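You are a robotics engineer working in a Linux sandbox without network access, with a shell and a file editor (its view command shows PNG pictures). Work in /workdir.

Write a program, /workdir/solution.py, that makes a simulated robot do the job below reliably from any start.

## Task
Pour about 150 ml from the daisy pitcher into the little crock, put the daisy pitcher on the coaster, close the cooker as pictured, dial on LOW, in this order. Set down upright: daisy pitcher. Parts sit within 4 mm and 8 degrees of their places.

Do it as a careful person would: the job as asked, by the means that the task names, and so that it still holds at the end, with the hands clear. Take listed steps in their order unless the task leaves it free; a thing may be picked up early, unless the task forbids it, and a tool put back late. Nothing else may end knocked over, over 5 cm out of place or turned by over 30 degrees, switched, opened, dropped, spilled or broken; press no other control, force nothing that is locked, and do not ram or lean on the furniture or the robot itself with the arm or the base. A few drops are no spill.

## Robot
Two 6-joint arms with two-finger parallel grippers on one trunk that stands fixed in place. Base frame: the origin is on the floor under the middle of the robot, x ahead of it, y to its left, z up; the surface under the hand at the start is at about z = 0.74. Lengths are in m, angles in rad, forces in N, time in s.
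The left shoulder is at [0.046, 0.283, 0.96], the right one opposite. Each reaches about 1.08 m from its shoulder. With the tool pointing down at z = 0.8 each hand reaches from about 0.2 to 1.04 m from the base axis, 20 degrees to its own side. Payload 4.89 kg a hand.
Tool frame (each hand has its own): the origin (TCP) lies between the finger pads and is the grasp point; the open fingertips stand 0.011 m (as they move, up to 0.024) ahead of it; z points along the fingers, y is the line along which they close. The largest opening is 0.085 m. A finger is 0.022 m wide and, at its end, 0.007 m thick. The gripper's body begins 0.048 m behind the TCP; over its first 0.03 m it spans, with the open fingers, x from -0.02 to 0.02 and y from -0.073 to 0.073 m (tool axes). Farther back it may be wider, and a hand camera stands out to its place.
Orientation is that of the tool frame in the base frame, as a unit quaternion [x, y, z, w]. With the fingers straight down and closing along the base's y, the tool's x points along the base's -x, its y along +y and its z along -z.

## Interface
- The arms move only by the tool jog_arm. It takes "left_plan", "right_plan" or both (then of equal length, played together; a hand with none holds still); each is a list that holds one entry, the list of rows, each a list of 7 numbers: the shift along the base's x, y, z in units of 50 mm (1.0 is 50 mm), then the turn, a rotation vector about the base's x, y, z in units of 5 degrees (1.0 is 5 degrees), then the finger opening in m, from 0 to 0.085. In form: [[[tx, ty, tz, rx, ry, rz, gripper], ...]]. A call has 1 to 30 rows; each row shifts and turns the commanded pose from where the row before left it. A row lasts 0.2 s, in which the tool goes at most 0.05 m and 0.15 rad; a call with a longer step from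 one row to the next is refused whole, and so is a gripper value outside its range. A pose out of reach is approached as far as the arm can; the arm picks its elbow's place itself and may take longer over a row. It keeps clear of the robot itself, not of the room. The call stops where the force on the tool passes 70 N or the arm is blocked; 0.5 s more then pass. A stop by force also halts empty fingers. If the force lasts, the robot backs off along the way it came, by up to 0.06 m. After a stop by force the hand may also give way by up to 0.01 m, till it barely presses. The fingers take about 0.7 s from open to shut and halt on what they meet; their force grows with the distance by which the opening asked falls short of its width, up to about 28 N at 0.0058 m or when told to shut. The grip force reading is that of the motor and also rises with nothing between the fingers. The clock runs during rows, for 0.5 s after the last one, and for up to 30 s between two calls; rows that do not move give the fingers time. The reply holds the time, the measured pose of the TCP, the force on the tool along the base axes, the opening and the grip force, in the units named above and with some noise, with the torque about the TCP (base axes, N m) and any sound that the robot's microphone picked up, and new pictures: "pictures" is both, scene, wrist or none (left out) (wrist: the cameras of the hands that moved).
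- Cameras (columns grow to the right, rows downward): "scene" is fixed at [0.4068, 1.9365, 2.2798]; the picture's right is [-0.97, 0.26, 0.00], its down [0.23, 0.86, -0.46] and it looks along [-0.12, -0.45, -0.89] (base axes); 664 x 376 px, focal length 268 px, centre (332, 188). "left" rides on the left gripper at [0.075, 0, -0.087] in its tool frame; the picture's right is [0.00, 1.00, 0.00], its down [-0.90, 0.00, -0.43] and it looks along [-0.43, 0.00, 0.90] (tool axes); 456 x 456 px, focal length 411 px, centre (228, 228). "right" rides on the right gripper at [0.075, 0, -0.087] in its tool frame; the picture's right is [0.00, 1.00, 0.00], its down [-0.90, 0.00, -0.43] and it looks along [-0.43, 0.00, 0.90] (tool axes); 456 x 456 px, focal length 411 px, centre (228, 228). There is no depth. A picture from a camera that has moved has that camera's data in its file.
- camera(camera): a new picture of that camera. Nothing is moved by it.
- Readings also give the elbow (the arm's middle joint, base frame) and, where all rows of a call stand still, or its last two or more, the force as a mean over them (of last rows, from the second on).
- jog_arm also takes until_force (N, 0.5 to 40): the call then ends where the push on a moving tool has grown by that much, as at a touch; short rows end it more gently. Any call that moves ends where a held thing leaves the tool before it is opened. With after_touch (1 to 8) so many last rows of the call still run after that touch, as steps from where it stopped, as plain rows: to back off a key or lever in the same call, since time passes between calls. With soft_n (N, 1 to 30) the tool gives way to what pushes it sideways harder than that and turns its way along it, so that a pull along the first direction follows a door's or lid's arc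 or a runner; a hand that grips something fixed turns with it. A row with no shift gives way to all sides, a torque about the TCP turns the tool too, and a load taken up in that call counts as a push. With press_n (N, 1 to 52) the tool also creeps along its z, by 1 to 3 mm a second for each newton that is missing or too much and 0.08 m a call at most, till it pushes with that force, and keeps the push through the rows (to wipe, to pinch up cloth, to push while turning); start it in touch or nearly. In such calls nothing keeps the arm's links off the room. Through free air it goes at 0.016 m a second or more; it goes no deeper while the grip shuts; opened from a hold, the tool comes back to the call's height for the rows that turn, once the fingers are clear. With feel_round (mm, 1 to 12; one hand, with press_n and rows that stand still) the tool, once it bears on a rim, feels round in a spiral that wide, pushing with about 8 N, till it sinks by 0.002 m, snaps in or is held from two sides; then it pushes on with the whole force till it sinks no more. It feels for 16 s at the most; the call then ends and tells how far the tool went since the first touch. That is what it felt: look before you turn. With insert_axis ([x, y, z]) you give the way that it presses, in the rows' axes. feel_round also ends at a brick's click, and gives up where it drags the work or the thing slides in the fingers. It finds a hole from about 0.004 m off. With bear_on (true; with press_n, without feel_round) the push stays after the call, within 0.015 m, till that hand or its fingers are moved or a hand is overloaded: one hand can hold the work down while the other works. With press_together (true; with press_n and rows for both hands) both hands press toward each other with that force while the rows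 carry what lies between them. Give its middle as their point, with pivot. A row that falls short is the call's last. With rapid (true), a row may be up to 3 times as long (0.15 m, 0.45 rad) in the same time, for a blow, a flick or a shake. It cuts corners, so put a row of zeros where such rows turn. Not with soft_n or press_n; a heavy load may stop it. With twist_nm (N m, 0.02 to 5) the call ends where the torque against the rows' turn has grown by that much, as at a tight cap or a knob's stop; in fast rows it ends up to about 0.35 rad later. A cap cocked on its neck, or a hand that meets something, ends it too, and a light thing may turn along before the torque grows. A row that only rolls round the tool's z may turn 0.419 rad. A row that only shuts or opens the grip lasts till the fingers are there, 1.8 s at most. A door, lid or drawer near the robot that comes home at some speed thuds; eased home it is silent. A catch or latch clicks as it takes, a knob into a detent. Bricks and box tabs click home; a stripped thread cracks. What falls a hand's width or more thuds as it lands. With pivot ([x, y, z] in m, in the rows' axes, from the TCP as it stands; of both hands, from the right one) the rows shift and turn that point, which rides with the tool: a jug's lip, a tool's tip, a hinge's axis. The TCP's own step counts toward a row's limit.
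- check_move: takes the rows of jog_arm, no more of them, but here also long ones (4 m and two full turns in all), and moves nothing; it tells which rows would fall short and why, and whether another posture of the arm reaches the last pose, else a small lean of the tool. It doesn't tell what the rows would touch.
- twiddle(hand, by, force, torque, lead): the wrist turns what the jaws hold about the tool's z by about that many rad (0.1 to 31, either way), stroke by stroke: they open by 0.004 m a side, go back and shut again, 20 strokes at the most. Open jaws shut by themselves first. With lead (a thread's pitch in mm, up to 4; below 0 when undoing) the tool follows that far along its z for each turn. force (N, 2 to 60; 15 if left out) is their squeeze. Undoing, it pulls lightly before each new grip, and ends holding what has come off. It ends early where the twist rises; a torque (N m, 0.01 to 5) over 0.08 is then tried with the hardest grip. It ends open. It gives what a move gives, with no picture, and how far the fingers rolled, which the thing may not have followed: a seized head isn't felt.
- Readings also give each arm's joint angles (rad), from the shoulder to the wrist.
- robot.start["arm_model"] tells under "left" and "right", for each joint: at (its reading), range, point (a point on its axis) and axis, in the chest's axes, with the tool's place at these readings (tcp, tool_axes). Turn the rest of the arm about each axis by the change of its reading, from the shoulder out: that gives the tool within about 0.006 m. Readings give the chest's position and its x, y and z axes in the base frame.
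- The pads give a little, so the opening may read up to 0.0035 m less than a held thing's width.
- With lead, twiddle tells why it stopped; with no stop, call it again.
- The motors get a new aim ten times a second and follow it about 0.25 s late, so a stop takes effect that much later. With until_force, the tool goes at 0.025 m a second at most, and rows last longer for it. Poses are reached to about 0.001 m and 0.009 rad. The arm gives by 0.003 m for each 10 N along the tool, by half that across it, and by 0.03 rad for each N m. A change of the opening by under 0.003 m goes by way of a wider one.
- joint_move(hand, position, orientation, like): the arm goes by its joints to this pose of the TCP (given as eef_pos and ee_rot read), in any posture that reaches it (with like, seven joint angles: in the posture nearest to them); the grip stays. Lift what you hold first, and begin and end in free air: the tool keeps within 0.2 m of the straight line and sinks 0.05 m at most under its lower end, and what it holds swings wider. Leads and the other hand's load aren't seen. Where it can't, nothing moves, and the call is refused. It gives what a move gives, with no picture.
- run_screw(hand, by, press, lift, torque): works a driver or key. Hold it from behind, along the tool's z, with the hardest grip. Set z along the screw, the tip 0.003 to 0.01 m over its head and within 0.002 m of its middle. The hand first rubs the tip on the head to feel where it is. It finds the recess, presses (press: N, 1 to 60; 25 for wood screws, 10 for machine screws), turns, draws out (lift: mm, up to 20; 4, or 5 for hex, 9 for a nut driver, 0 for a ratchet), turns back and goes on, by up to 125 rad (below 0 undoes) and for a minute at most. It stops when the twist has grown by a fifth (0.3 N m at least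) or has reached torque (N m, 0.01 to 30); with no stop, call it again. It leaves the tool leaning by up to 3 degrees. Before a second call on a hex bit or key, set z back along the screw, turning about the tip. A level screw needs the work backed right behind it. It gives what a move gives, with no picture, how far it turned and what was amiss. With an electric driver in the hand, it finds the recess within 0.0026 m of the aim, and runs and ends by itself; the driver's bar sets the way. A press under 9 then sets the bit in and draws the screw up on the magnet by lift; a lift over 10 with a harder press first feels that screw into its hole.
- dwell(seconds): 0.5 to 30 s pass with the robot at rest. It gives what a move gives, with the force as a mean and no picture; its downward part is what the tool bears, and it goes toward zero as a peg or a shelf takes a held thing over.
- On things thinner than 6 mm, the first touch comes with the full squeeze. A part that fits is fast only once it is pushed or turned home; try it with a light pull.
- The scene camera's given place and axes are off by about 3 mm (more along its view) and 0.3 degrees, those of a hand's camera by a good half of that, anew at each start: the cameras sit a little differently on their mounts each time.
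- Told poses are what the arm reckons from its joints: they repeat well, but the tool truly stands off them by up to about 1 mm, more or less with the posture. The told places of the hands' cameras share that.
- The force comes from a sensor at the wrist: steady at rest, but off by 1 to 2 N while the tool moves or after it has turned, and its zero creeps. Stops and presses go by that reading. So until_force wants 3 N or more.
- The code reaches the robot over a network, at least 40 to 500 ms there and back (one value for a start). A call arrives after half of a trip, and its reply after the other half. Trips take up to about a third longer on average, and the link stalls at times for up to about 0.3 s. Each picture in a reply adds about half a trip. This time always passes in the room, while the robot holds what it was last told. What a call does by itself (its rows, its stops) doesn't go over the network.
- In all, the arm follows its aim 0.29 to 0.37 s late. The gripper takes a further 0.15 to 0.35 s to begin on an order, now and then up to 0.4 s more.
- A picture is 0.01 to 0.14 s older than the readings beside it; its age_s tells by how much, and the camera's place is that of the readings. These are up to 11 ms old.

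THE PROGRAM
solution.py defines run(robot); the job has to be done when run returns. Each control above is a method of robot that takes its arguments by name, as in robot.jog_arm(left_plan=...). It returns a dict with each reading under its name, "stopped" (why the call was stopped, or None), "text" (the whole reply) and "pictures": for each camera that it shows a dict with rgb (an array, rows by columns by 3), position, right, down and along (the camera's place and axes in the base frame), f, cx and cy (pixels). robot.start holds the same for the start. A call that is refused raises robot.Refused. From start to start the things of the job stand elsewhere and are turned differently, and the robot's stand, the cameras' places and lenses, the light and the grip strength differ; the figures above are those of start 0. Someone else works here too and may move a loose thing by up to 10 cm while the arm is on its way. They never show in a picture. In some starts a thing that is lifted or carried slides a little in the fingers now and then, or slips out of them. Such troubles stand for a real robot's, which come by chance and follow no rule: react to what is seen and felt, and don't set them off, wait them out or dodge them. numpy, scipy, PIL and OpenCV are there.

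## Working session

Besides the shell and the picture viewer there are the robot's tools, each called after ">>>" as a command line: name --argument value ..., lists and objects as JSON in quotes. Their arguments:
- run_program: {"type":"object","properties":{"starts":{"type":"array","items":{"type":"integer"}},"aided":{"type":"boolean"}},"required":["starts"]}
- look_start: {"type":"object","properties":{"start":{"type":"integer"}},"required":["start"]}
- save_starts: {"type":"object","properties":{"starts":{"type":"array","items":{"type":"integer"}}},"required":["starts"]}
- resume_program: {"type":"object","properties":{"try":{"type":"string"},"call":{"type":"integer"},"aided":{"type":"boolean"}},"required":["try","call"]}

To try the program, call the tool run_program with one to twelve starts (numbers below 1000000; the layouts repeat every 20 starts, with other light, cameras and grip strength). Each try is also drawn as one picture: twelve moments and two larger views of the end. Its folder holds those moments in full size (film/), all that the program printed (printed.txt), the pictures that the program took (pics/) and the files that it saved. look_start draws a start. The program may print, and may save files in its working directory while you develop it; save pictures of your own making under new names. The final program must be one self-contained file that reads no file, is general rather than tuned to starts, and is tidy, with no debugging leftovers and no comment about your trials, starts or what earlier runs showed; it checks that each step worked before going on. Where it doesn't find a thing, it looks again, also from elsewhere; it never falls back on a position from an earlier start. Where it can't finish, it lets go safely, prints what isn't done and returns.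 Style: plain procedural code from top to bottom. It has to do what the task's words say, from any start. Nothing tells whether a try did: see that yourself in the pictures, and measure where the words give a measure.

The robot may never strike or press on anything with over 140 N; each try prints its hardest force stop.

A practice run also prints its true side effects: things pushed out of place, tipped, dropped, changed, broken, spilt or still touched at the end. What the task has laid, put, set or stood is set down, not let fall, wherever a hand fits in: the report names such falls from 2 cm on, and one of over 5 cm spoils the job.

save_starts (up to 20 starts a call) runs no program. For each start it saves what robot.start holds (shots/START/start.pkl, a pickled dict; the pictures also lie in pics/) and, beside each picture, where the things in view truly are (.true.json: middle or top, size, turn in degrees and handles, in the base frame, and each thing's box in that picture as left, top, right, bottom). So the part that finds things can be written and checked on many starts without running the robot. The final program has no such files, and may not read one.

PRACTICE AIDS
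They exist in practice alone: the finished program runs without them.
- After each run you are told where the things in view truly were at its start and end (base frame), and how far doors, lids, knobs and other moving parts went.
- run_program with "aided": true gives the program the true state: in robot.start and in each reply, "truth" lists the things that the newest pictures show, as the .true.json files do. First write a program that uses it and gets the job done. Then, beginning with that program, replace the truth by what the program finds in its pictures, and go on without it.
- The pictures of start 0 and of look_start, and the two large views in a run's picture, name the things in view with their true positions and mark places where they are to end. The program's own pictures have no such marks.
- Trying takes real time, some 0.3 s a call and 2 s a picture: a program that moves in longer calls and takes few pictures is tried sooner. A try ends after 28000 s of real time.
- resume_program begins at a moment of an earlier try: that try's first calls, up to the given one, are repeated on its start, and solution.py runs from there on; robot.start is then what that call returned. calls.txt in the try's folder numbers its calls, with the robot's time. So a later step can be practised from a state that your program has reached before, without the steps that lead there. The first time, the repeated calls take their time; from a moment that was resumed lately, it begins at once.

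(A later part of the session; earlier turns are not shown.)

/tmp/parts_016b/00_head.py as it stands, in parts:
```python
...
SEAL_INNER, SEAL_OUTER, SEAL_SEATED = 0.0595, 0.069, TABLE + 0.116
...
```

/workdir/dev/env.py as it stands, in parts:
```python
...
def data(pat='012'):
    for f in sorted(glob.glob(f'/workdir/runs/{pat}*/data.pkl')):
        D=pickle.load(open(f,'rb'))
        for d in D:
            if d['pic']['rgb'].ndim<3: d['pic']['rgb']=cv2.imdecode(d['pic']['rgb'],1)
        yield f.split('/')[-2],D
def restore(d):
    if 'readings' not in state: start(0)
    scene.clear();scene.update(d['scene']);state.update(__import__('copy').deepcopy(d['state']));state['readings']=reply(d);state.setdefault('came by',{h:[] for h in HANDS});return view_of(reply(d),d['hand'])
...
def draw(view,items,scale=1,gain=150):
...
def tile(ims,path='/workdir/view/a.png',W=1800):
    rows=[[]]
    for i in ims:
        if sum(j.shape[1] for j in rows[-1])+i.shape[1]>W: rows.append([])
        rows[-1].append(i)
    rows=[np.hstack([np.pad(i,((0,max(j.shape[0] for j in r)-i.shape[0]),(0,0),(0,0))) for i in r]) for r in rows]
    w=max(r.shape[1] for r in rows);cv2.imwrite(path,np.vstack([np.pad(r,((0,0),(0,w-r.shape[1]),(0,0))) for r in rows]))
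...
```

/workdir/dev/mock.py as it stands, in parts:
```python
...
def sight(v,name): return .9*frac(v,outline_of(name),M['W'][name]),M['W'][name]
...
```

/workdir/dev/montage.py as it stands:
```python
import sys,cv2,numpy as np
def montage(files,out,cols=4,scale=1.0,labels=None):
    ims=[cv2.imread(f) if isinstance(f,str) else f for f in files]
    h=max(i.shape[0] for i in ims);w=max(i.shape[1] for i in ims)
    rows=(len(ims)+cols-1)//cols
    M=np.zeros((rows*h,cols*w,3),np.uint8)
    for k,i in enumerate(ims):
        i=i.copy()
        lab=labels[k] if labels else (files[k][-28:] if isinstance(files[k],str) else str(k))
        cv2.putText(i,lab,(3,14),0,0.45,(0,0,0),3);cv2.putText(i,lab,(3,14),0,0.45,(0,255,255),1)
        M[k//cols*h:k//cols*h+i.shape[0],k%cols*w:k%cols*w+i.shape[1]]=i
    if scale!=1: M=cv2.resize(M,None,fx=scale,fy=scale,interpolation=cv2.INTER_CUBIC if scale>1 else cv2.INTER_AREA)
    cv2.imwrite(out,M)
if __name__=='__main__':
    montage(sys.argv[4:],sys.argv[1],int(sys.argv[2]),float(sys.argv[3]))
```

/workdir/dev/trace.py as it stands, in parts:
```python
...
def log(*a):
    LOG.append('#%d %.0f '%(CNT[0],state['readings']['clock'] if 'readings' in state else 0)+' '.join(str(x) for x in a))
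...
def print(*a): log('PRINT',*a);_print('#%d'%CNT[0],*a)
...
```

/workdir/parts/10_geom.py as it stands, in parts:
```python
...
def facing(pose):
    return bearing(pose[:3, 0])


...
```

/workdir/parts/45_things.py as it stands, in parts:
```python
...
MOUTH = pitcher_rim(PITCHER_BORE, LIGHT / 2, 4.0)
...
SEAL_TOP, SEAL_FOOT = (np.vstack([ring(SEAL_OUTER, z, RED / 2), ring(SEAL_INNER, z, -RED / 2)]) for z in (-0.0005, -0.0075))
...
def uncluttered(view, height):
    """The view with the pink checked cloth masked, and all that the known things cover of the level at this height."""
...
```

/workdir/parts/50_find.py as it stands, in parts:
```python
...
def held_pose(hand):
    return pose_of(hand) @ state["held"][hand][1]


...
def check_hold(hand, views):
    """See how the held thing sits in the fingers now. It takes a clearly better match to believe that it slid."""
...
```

```bash
cd /workdir && cat > dev/margins.py <<'E'
import sys,glob,re,collections,numpy as np
S=collections.defaultdict(list)
for f in sorted(glob.glob('/workdir/runs/%s*/log.txt'%sys.argv[1])):
    r=f.split('start')[1].split('/')[0];who='';last={}
    for l in open(f):
        w=l.split()
        if l.startswith('  .'):
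            m=re.search(r'F\[(.*?)\] w(\S+) \S+ (\S+)',l);who=m.group(3);F=np.array(eval(m.group(1)));h=w[2][0]
            if h in last and 'travel' not in who: S['F '+'>'.join(who.split('>')[:1]+who.split('>')[-2:])].append((-np.linalg.norm(F-last[h]),r+w[0]))
            last[h]=F;continue
        if len(w)<4: continue
        top=who.split('>')[0];k=None
        ctx=top+':'+([x for x in ('take','watch','aim_at_knob','inspect_cooker') if x in who]+[''])[0]
        if w[2]=='sight' and 'overview' not in who and 'find>look_at' in who: k,v='sight %s %s'%(w[3],top!='survey'),float(w[4])
        if w[2]=='confirm': k,v='confirm %s %s'%(w[3],ctx),float(w[6])
        if w[2]=='support': k,v='support '+top,float(w[4])
        if w[2]=='best_of': k,v='best_of '+top,float(w[4])
        if w[2]=='lower': k,v='lower '+top,-abs(float(w[4]))
        if k: S[k].append((v,r+w[0]))
for k in sorted(S):
    v=sorted(S[k])
    if k[0]=='F' and v[0][0]>-8 or k.endswith('False'): continue
    print(k,'n%d med %.2f |'%(len(v),np.median([x[0] for x in v])),' '.join('%.2f(%s)'%x for x in v[:3]))
E
python3 dev/margins.py 017; grep -h "inspect_pitcher [0-9N]\|trace_mouth" runs/017*/log.txt | awk '/trace/{t=$0;sub(/.*r\[/,"[",t);sub(/\].*/,"]",t)} /inspect/{printf "%s%s %s; ", ($4>170?"\n":""),$4,t}'
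```

```text
F fit_lid>lay_on_crock>take n27 med -0.61 | -8.01(74.82) -5.26(69.85) -4.02(73.84)
F shut_clips>shut_clip>set_grip n48 med -3.33 | -8.80(79.104) -8.23(72.111) -7.72(74.117)
F shut_clips>shut_clips>shut_clip n84 med -0.79 | -10.24(79.103) -9.12(76.108) -8.70(71.107)
F turn_dial>turn_dial n36 med -1.05 | -13.07(76.167) -8.38(95.212) -7.10(73.165)
F twist_thermometer>twist_thermometer n45 med -0.64 | -10.11(76.158) -6.54(72.168) -6.49(74.154)
best_of fit_thermometer n9 med 0.93 | 0.82(74#148) 0.87(71#148) 0.87(72#158)
best_of shut_clips n81 med 0.88 | 0.72(74#97) 0.74(76#112) 0.75(69#112)
best_of turn_dial n18 med 0.86 | 0.76(69#165) 0.76(78#188) 0.77(71#163)
best_of twist_thermometer n18 med 0.95 | 0.80(74#157) 0.81(78#186) 0.82(72#171)
confirm coaster put_pitcher_on_coaster:watch n9 med 0.85 | 0.76(72#50) 0.84(73#46) 0.85(71#45)
confirm cooker fit_lid: n9 med 0.87 | 0.83(74#95) 0.86(72#101) 0.86(79#94)
confirm cooker fit_lid:watch n9 med 0.77 | 0.75(73#89) 0.75(78#117) 0.76(71#87)
confirm cooker fit_seal: n9 med 0.88 | 0.86(79#72) 0.87(72#81) 0.88(69#77)
confirm cooker fit_seal:watch n9 med 0.67 | 0.66(72#74) 0.66(79#65) 0.67(71#67)
confirm cooker pour:watch n10 med 0.74 | 0.54(72#35) 0.63(78#59) 0.73(69#31)
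confirm cooker shut_clips:inspect_cooker n27 med 0.88 | 0.82(74#97) 0.86(69#102) 0.86(78#126)
confirm lid fit_lid:take n9 med 0.88 | 0.78(69#83) 0.82(74#80) 0.83(72#87)
confirm lid fit_thermometer:aim_at_knob n9 med 0.63 | 0.57(73#141) 0.59(71#141) 0.63(72#150)
confirm pitcher pour:take n14 med 0.95 | 0.86(95#27) 0.89(80#25) 0.92(78#24)
confirm pitcher put_pitcher_on_coaster: n9 med 0.93 | 0.90(95#80) 0.91(72#60) 0.93(73#55)
confirm seal fit_seal:take n9 med 0.84 | 0.67(76#59) 0.72(69#62) 0.82(79#58)
confirm thermometer fit_thermometer:take n9 med 0.83 | 0.66(74#129) 0.70(78#159) 0.81(73#131)
lower fit_lid n9 med -0.60 | -1.50(95#119) -1.40(79#89) -1.20(76#95)
lower fit_seal n9 med -2.20 | -2.70(71#70) -2.60(73#72) -2.60(95#97)
lower fit_thermometer n9 med -0.50 | -1.70(71#144) -0.70(78#172) -0.60(72#154)
lower pour n3 med -0.40 | -2.70(78#42) -0.40(80#34) -0.30(95#37)
lower put_pitcher_on_coaster n9 med -0.20 | -0.70(72#57) -0.60(69#53) -0.40(74#49)
sight lid True n45 med 0.94 | 0.87(95#165) 0.88(73#110) 0.89(72#130)
sight pitcher True n14 med 0.94 | 0.90(69#22) 0.93(71#22) 0.93(72#22)
sight seal True n20 med 0.89 | 0.43(76#75) 0.46(76#73) 0.58(76#79)
sight thermometer True n9 med 0.86 | 0.73(74#122) 0.79(71#125) 0.82(73#124)
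support fit_thermometer n9 med 0.97 | 0.92(69#154) 0.93(76#149) 0.97(71#148)
support shut_clips n18 med 0.96 | 0.86(76#105) 0.90(69#105) 0.91(79#111)
support turn_dial n18 med 0.89 | 0.87(72#173) 0.87(72#181) 0.87(73#170)
support twist_thermometer n18 med 0.91 | 0.76(73#159) 0.78(69#157) 0.78(74#151)

181 [-0.   0.1 -0.1]; 27 [-0.   0.1 -0.1]; 31 [ 0.  -0.2 -0.1]; 
181 [-0.1  0.2  0.2]; 16 [ 0.1 -0.4 -0.1]; 30 [ 0.2 -0.7  2.9]; 
181 [-0.  -0.1  0.3]; 20 [0.  0.1 0.2]; 25 [-0.  -0.3 -0.3]; 
181 [ 0.1 -0.3 -0.4]; 28 [ 0.6 -1.3 -0.1]; 37 [-0.1  0.2 -0. ]; 
179 [-0.   0.   0.2]; 28 [-0.  -0.4  0.1]; 31 [-0.  -0.2 -0.2]; 
181 [-0.   0.2  0. ]; 20 [-0.  -0.3 -0.3]; 22 [ 0.  -0.1  0.2]; 
183 [  0.    1.4 -25.1]; 
181 [-0.  -0.2  0.3]; 25 [ 0.   0.1 -0.3]; 22 [-0.  -0.2  0.3]; 
181 [ 0.  -0.   0.1]; 18 [ 0.   0.5 -0.1]; 31 [ 0.  -0.7  0.1]; 
178 [-0.   0.4 14.4]; 
181 [-0.  -0.   0.3]; 
181 [ 0. -0. -0.]; 8 [ 0.1 -0.2  0.1]; 29 [-0.2  0.5 -0.2]; 
```

```bash
cd /workdir && export OMP_NUM_THREADS=1 OPENBLAS_NUM_THREADS=1; sed -n '/^  \.163 /,/^  \.170 /p' runs/017_start76/log.txt | cut -c1-120;  sed -n '/^  \.155 /,/^  \.160 /p' runs/017_start76/log.txt | cut -c1-120; sed -n '/^  \.80 /,/^  \.85 /p' runs/017_start74/log.txt | cut -c1-150; grep "sight seal" runs/017_start76/log.txt | tail -6; cat > /tmp/c.py <<'E'
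exec(open('/workdir/dev/env.py').read())
ims=[]
for pat,ns in (('017_start76',(73,79)),('017_start78',(40,)),('017_start80',(31,32))):
  for r,D in data(pat):
    for d in D:
        if d['n'] in ns or pat[-2:]=='78' and 'stand_pitcher' in d['label'] and d['n']<45:
            v=restore(d)
            if pat[-2:]=='76': m,p=sight(v,'seal');print(m,p[:3,3]);ims.append(draw(uncluttered(v,SEAL_SEATED+.01),[(SEAL_TOP,p)]))
            else: b=held_pose(d['hand']);check_hold(d['hand'],[v]);print(facing(b),facing(held_pose(d['hand'])));ims.append(draw(v,[(MOUTH,held_pose(d['hand']))]))
tile(ims,W=1830)
E
python3 /tmp/c.py
```

```text
  .163 463.3 l1 [0.61, 0.1693, 0.9051] F[0.0, -0.3, 0.2] w0.0852 0 turn_dial>look_at_dial>look_at 
#163 463 support look_at_dial 0.88 (0.0s)
#163 463 best_of 1.0 0.77 (0.0s)
  .164 465.9 l4 [0.61, 0.1693, 0.9051] F[0.0, -0.3, -0.3] w0.0081 0 turn_dial>reach>set_grip 
  .165 472.7 l30 [0.58, 0.142, 0.883] F[-2.7, -12.4, 0.3] w0.0081 0 turn_dial>reach>travel 
  .166 473.9 l1 [0.5782, 0.1429, 0.8632] F[-2.7, -13.1, 0.2] w0.0081 0 turn_dial>reach>travel 
  .167 477.2 l12 [0.5785, 0.1427, 0.8032] F[-0.1, -0.3, -0.2] w0.0081 0 turn_dial 
  .168 480.8 l14 [0.5996, 0.1516, 0.8031] F[-0.7, 0.5, -0.7] w0.0081 0 turn_dial ['heard: click']
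  .169 482.1 l1 [0.5972, 0.156, 0.8038] F[0.4, 0.6, -0.6] w0.0081 0 turn_dial 
  .170 483.9 l5 [0.5969, 0.1559, 0.9035] F[0.2, 0.3, -0.7] w0.0081 0 turn_dial 
  .155 447.1 l1 [0.6805, 0.0661, 0.9224] F[-2.8, -14.0, -0.5] w0.0504 0 twist_thermometer>settle 
  .156 448.1 l1 [0.6812, 0.0655, 0.9223] F[-2.9, -13.5, -0.4] w0.0504 0 twist_thermometer>settle 
  .157 450.3 l4 [0.6812, 0.0655, 0.9224] F[-2.9, -13.6, -0.3] w0.0335 10 twist_thermometer>set_grip 
  .158 453.5 l12 [0.6805, 0.0656, 0.9224] F[-1.3, -4.5, 3.8] w0.0335 10 twist_thermometer 
  .159 455.8 l4 [0.6807, 0.0657, 0.9213] F[-1.6, -5.7, 0.0] w0.0497 0 twist_thermometer>set_grip 
  .160 457.2 l3 [0.6802, 0.0651, 0.9725] F[-1.5, -5.0, -0.3] w0.0497 0 twist_thermometer 
  .80 243.0 l1 [0.3558, 0.032, 0.8733] F[-0.6, 0.2, -8.1] w0.0605 0 fit_lid>fit_part>lay_on_crock>take 
#80 243 confirm lid True sup 0.82 d[ 0.5 -0.2  0. ]  (0.1s)
  .81 244.5 l2 [0.3553, 0.0325, 0.8463] F[0.0, -0.2, -8.0] w0.0605 0 fit_lid>fit_part>lay_on_crock>take 
  .82 247.2 l9 [0.355, 0.0313, 0.804] F[0.3, 0.1, 0.0] w0.0605 0 fit_lid>fit_part>lay_on_crock>take 
  .83 249.6 l4 [0.355, 0.0313, 0.8041] F[-0.2, 1.2, 0.9] w0.0265 21 fit_lid>fit_part>lay_on_crock>take>set_grip 
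  .84 251.9 l7 [0.3553, 0.0314, 0.9462] F[-0.1, 0.5, -1.9] w0.0260 20 fit_lid>fit_part>lay_on_crock 
  .85 255.0 l11 [0.6471, 0.0313, 0.9467] F[-0.7, 0.0, -1.3] w0.0260 21 fit_lid>fit_part>lay_on_crock>travel 
#15 50 sight seal 0.88 [ 0.4813 -0.1102  0.7667]  (1.8s)
#55 173 sight seal 0.81 [ 0.4813 -0.1094  0.7661]  (1.9s)
#73 222 sight seal 0.46 [0.6823 0.0649 0.8475]  (1.8s)
#75 227 sight seal 0.43 [0.6821 0.0667 0.8515]  (1.8s)
#77 232 sight seal 0.81 [0.682  0.0673 0.8458]  (1.8s)
#79 237 sight seal 0.58 [0.6818 0.0667 0.8529]  (1.8s)
0.46373214037763927 [0.6823 0.0649 0.8475]
0.5843296477105469 [0.6818 0.0667 0.8529]
-20.50735049421259 -18.96671454436382
65.43034522986595 64.58501063048791
```

View /workdir/view/a.png

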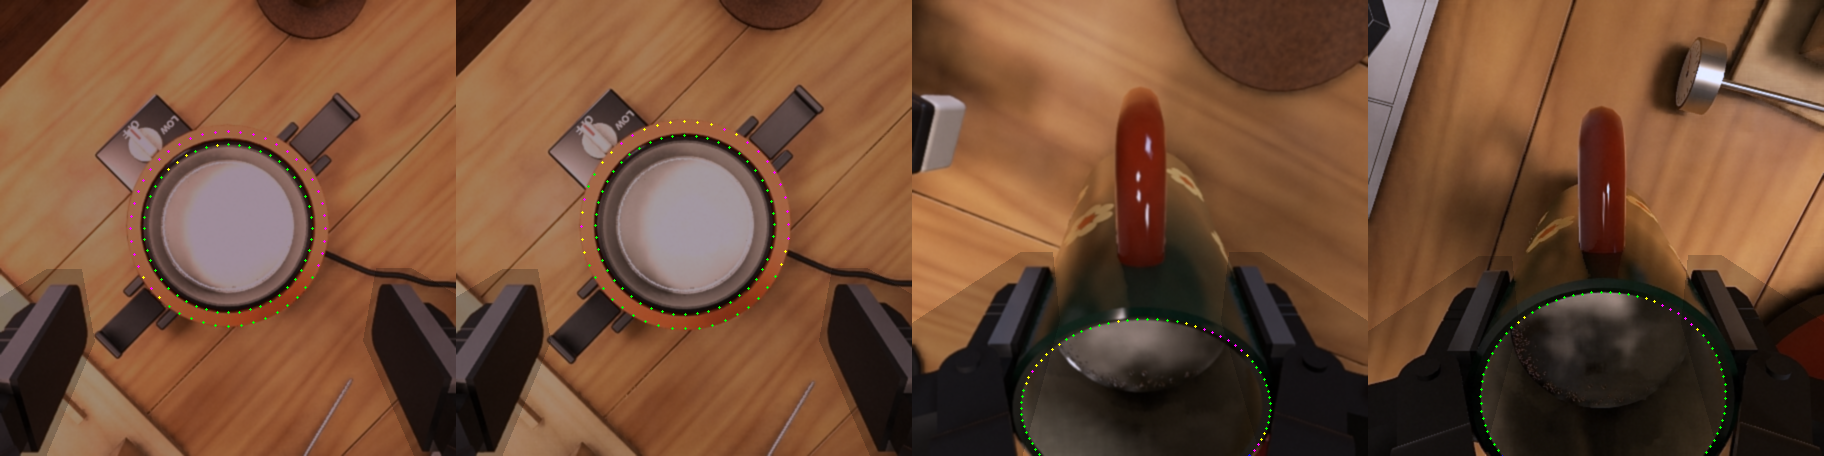

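```bash
cd /workdir && wc -l parts/*.py && cat parts/00_head.py parts/10_geom.py parts/20_arm.py
```

```text
   54 parts/00_head.py
  113 parts/10_geom.py
   82 parts/20_arm.py
  246 parts/30_motion.py
  158 parts/40_vision.py
  159 parts/45_things.py
  253 parts/50_find.py
  281 parts/60_pour.py
  371 parts/70_close.py
   67 parts/90_run.py
 1784 total
"""Fill and close the little slow cooker.

Pours 150 ml from the daisy pitcher into the crock, stands the pitcher on the coaster,
then follows the leaflet: seal, lid, both clips, thermometer, dial on LOW.
Everything is found with the two hand cameras. Lengths are in m, bearings in degrees.
"""

import itertools

import cv2
import numpy as np
from scipy import ndimage
from scipy.optimize import brentq, least_squares
from scipy.spatial.transform import Rotation

UP = np.array([0.0, 0.0, 1.0])

# The robot.
HANDS = ("left", "right")
OTHER = {"left": "right", "right": "left"}
SIDE = {"left": -1, "right": 1}
UPPER_ARM, FOREARM, WRIST_ACROSS, WRIST_LINK, WRIST_TO_TCP = 0.425, 0.392, 0.134, 0.1, 0.242
JOINT_LOW = np.array([-1.9, -1.2, 0.25, -1.05, 0.35, -2.98])
JOINT_HIGH = np.array([1.9, 1.8, 2.75, 4.2, 2.8, 2.98])
WIDE_OPEN = 0.085
MOUNT = np.eye(4)   # a hand's camera in its tool frame
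MOUNT[:3, :3] = Rotation.from_euler("zy", [90, -25.5], degrees=True).as_matrix()
MOUNT[:3, 3] = 0.075, 0.0, -0.087

# The things, as heights above the floor and as sizes.
TABLE = 0.74
CROCK_TOP, FLANGE_RADIUS, COOKER_RADIUS = TABLE + 0.112, 0.0697, 0.075
HINGE_OUT, HINGE_DOWN, CLIP_OPEN, CLIP_WIDTH = 0.083, 0.03, 70.0, 0.024
DIAL = np.array([0.102, 0.0, -0.066])   # the middle of the dial's top, from the crock's
DIAL_LOW = 90.0   # clockwise from OFF
PITCHER_RADIUS, PITCHER_BORE, PITCHER_HEIGHT, PITCHER_DEPTH, SPOUT_OUT = 0.0287, 0.026, 0.12, 0.116, 0.0355
SPOUT_SILL = 0.111   # above the pitcher's floor
COASTER_RADIUS, COASTER_TOP = 0.056, TABLE + 0.006
SEAL_INNER, SEAL_OUTER, SEAL_SEATED = 0.0595, 0.069, TABLE + 0.116
LID_RADIUS, KNOB_RADIUS, KNOB_SEATED = 0.07, 0.0138, TABLE + 0.156
HEAD_RADIUS, HEAD_THICKNESS = 0.017, 0.012
PROBE_TIP = np.array([0.111, 0.0, 0.0])
NEEDLE_PICTURED = -70.0   # the bearing of the thermometer's needle in the leaflet, from the dial's side

POUR_ML = 150.0

state = {}   # the robot, its newest readings, what its hands hold and how far the job has come
scene = {}   # the poses (4 x 4) in which the things were last seen


class Trouble(Exception):
    """A step could not be done."""


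# ---------------------------------------------------------------- geometry

def unit(v):
    v = np.asarray(v, float)
    return v / np.maximum(np.linalg.norm(v, axis=-1, keepdims=True), 1e-12)


def heading(degrees):
    """Level unit vectors at these bearings."""
    a = np.radians(degrees)
    return np.stack([np.cos(a), np.sin(a), np.zeros_like(a)], -1)


def bearing(v):
    return float(np.degrees(np.arctan2(v[1], v[0])))


def wrap(degrees):
    return (degrees + 180.0) % 360.0 - 180.0


def angle_between(a, b):
    return float(np.degrees(np.arccos(np.clip(unit(a) @ unit(b), -1, 1))))


def at_height(point, z):
    return np.array([point[0], point[1], z], float)


def level_gap(a, b):
    return float(np.hypot(a[0] - b[0], a[1] - b[1]))


def frame(origin, z, x):
    """A 4 x 4 pose with this z axis, and its x axis as near to x as can be."""
    z = unit(z)
    x = unit(x - z * np.dot(x, z))
    pose = np.eye(4)
    pose[:3] = np.column_stack([x, np.cross(z, x), z, origin])
    return pose


def standing(origin, toward=0.0):
    """An upright pose with its x axis at this bearing."""
    return frame(origin, UP, heading(toward))


def facing(pose):
    return bearing(pose[:3, 0])


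def backed(tool, distance):
    return shifted(tool, -distance * tool[:3, 2])


def shifted(pose, shift):
    pose = pose.copy()
    pose[:3, 3] += shift
    return pose


def turned(pose, axis, degrees, about):
    """The pose turned round an axis through the point `about`."""
    turn = np.eye(4)
    turn[:3, :3] = Rotation.from_rotvec(unit(axis) * np.radians(degrees)).as_matrix()
    turn[:3, 3] = about - turn[:3, :3] @ about
    return turn @ pose


def stepped(pose, axes, steps):
    """The pose moved by each of the steps: a shift and a rotation vector in the frame `axes`."""
    moves = np.tile(np.eye(4), (len(steps), 1, 1))
    moves[:, :3, 3] = np.asarray(steps)[:, :3]
    moves[:, :3, :3] = Rotation.from_rotvec(np.asarray(steps)[:, 3:]).as_matrix()
    return axes @ moves @ np.linalg.inv(axes) @ pose


def apply(pose, points):
    return np.asarray(points, float) @ pose[:3, :3].T + pose[:3, 3]


def difference(a, b):
    """The shift and the rotation vector that lead from pose a to pose b."""
    return b[:3, 3] - a[:3, 3], Rotation.from_matrix(b[:3, :3] @ a[:3, :3].T).as_rotvec()


def line(a, b, step=0.04, turn=0.12, ease=False):
    """Poses on the straight way from a (left out) to b."""
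    shift, spin = difference(a, b)
    rows = max(np.linalg.norm(shift) / step, np.linalg.norm(spin) / turn)
    count = max(1, int(np.ceil(rows * (1.5 if ease else 1.0))))
    part = np.arange(1, count + 1) / count
    if ease:
        part = part * part * (3 - 2 * part)
    poses = np.tile(a, (count, 1, 1))
    poses[:, :3, 3] += part[:, None] * shift
    poses[:, :3, :3] = Rotation.from_rotvec(part[:, None] * spin).as_matrix() @ a[:3, :3]
    return list(poses)


def tool_pose(point, side, lean=0.0, ahead=0.0):
    """The tool pointing down with its camera toward the bearing `side`, its fingers
    swung that way by `lean` degrees, and `point` lying `ahead` of the TCP."""
    s, c = np.sin(np.radians(lean)), np.cos(np.radians(lean))
    z = s * heading(side) - c * UP
    return frame(point - ahead * z, z, c * heading(side) + s * UP)


def fingertip(opening):
    """How far the fingertips stand ahead of the TCP at this opening."""
    return np.sqrt(0.05715 ** 2 - (opening / 2 - 0.005) ** 2) - 0.0328


# ---------------------------------------------------------------- arm model

def arm_points(hand, joints):
    """Shoulder, elbow, three wrist points and the tool pose for rows of six joint angles."""
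    q = np.atleast_2d(joints).T[:, :, None]
    s = SIDE[hand]
    out = heading(np.degrees(s * q[0, :, 0]))
    across = np.cross(UP, out)
    shoulder = state["shoulder"][hand] + 0 * out
    elbow = shoulder + UPPER_ARM * (np.sin(q[1]) * out + np.cos(q[1]) * UP)
    wrist1 = elbow + FOREARM * (np.sin(q[1] + q[2]) * out + np.cos(q[1] + q[2]) * UP)
    wrist2 = wrist1 + s * WRIST_ACROSS * across
    dip = q[1] + q[2] - q[3]
    link = np.cos(dip) * out - np.sin(dip) * UP
    wrist3 = wrist2 + WRIST_LINK * link
    z = -np.sin(q[4]) * np.cross(link, across) + s * np.cos(q[4]) * across
    x = -np.cos(q[5]) * link - s * np.sin(q[5]) * np.cross(z, link)
    tool = np.tile(np.eye(4), (len(z), 1, 1))
    tool[:, :3] = np.stack([x, np.cross(z, x), z, wrist3 + WRIST_TO_TCP * z], -1)
    return shoulder, elbow, wrist1, wrist2, wrist3, tool


def solve_joints(hand, poses):
    """Elbow-up joint angles for tool poses, and how far (rad) each stays from the arm's limits."""
    poses = np.reshape(poses, (-1, 4, 4))
    s = SIDE[hand]
    x, z = poses[:, :3, 0], poses[:, :3, 2]
    wrist = poses[:, :3, 3] - WRIST_TO_TCP * z - state["shoulder"][hand]
    spread = np.maximum(np.hypot(wrist[:, 0], wrist[:, 1]), WRIST_ACROSS)
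    swing = np.arctan2(wrist[:, 1], wrist[:, 0]) - np.arcsin(s * WRIST_ACROSS / spread)
    out = heading(np.degrees(swing))
    across = np.cross(UP, out)
    sideways = np.sum(z * across, 1)
    link = unit(np.cross(z, across))
    dip = np.arctan2(-link[:, 2], np.sum(link * out, 1))
    wrist1 = wrist - WRIST_LINK * link
    far, high = np.sum(wrist1 * out, 1), wrist1[:, 2]
    bend = (far ** 2 + high ** 2 - UPPER_ARM ** 2 - FOREARM ** 2) / (2 * UPPER_ARM * FOREARM)
    elbow = np.arccos(np.clip(bend, -1, 1))
    lift = np.arctan2(far, high) - np.arctan2(FOREARM * np.sin(elbow), UPPER_ARM + FOREARM * np.cos(elbow))
    roll = np.arctan2(-s * np.sum(x * np.cross(z, link), 1), -np.sum(x * link, 1))
    joints = np.column_stack([s * swing, lift, elbow, lift + elbow - dip,
                              np.arccos(np.clip(s * sideways, -1, 1)), roll])
    spare = np.minimum(joints - JOINT_LOW, JOINT_HIGH - joints).min(1)
    return joints, np.where(spread < 0.25, -1.0, spare)


def hand_balls(opening):
    """The gripper and its camera as balls (x, y, z, radius) in the tool frame; the pads come first."""
    tip, half = fingertip(opening), opening / 2
    knuckle = np.array([0, 0.053 + 0.1 * opening, -0.063 - 0.25 * opening, 0.012])
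    joint = np.array([0.006, half + 0.024, tip - 0.05, 0.01])
    finger = np.array([[0.008, half + 0.0035, tip - 0.003, 0.0038], [0.005, half + 0.007, tip - 0.019, 0.007],
                       [0.003, half + 0.01, tip - 0.036, 0.01], [0.011, half + 0.008, tip - 0.05, 0.009],
                       joint, (joint + knuckle) / 2, knuckle])
    mirrors = np.array([[a, b, 1, 1] for a in (1, -1) for b in (1, -1)])
    body = [[0, 0.014, -0.066, 0.021], [0, -0.014, -0.066, 0.021], [0, 0, -0.12, 0.044], [0, 0, -0.175, 0.046],
            [0, 0, -0.242, 0.06], [-0.042, 0, -0.1, 0.025], [0.08, 0, -0.099, 0.026]]
    return np.vstack([(finger[:, None] * mirrors).reshape(-1, 4), body])


def arm_balls(hand, joints, opening, load=()):
    """Centres (rows of joints, balls, 3) and radii of balls that cover a hand, its arm and its load."""
    shoulder, elbow, wrist1, wrist2, _, tool = arm_points(hand, joints)
    local = np.vstack([hand_balls(opening), np.reshape(load, (-1, 4))])
    near = np.einsum("nij,bj->nbi", tool[:, :3, :3], local[:, :3]) + tool[:, None, :3, 3]
    links = [wrist2] + [wrist1 + t * (elbow - wrist1) for t in np.linspace(0, 1, 6)]
    links += [elbow + wrist2 - wrist1 + t * (shoulder - elbow) for t in np.linspace(0, 1, 5)]
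    radii = np.concatenate([local[:, 3], [0.062] * 2, [0.05] * 4, [0.07] * 6])
    return np.concatenate([near, np.stack(links, 1)], 1), radii


def solid_distance(points, solid):
    """Distance from points to a box (pose, three half sizes) or an upright cylinder (pose, two)."""
    pose, half = solid
    local = np.abs((points - pose[:3, 3]) @ pose[:3, :3])
    if len(half) == 2:
        local = np.stack([np.hypot(local[..., 0], local[..., 1]), local[..., 2]], -1)
    over = local - half
    return np.linalg.norm(np.maximum(over, 0), axis=-1) + np.minimum(over.max(-1), 0)
```

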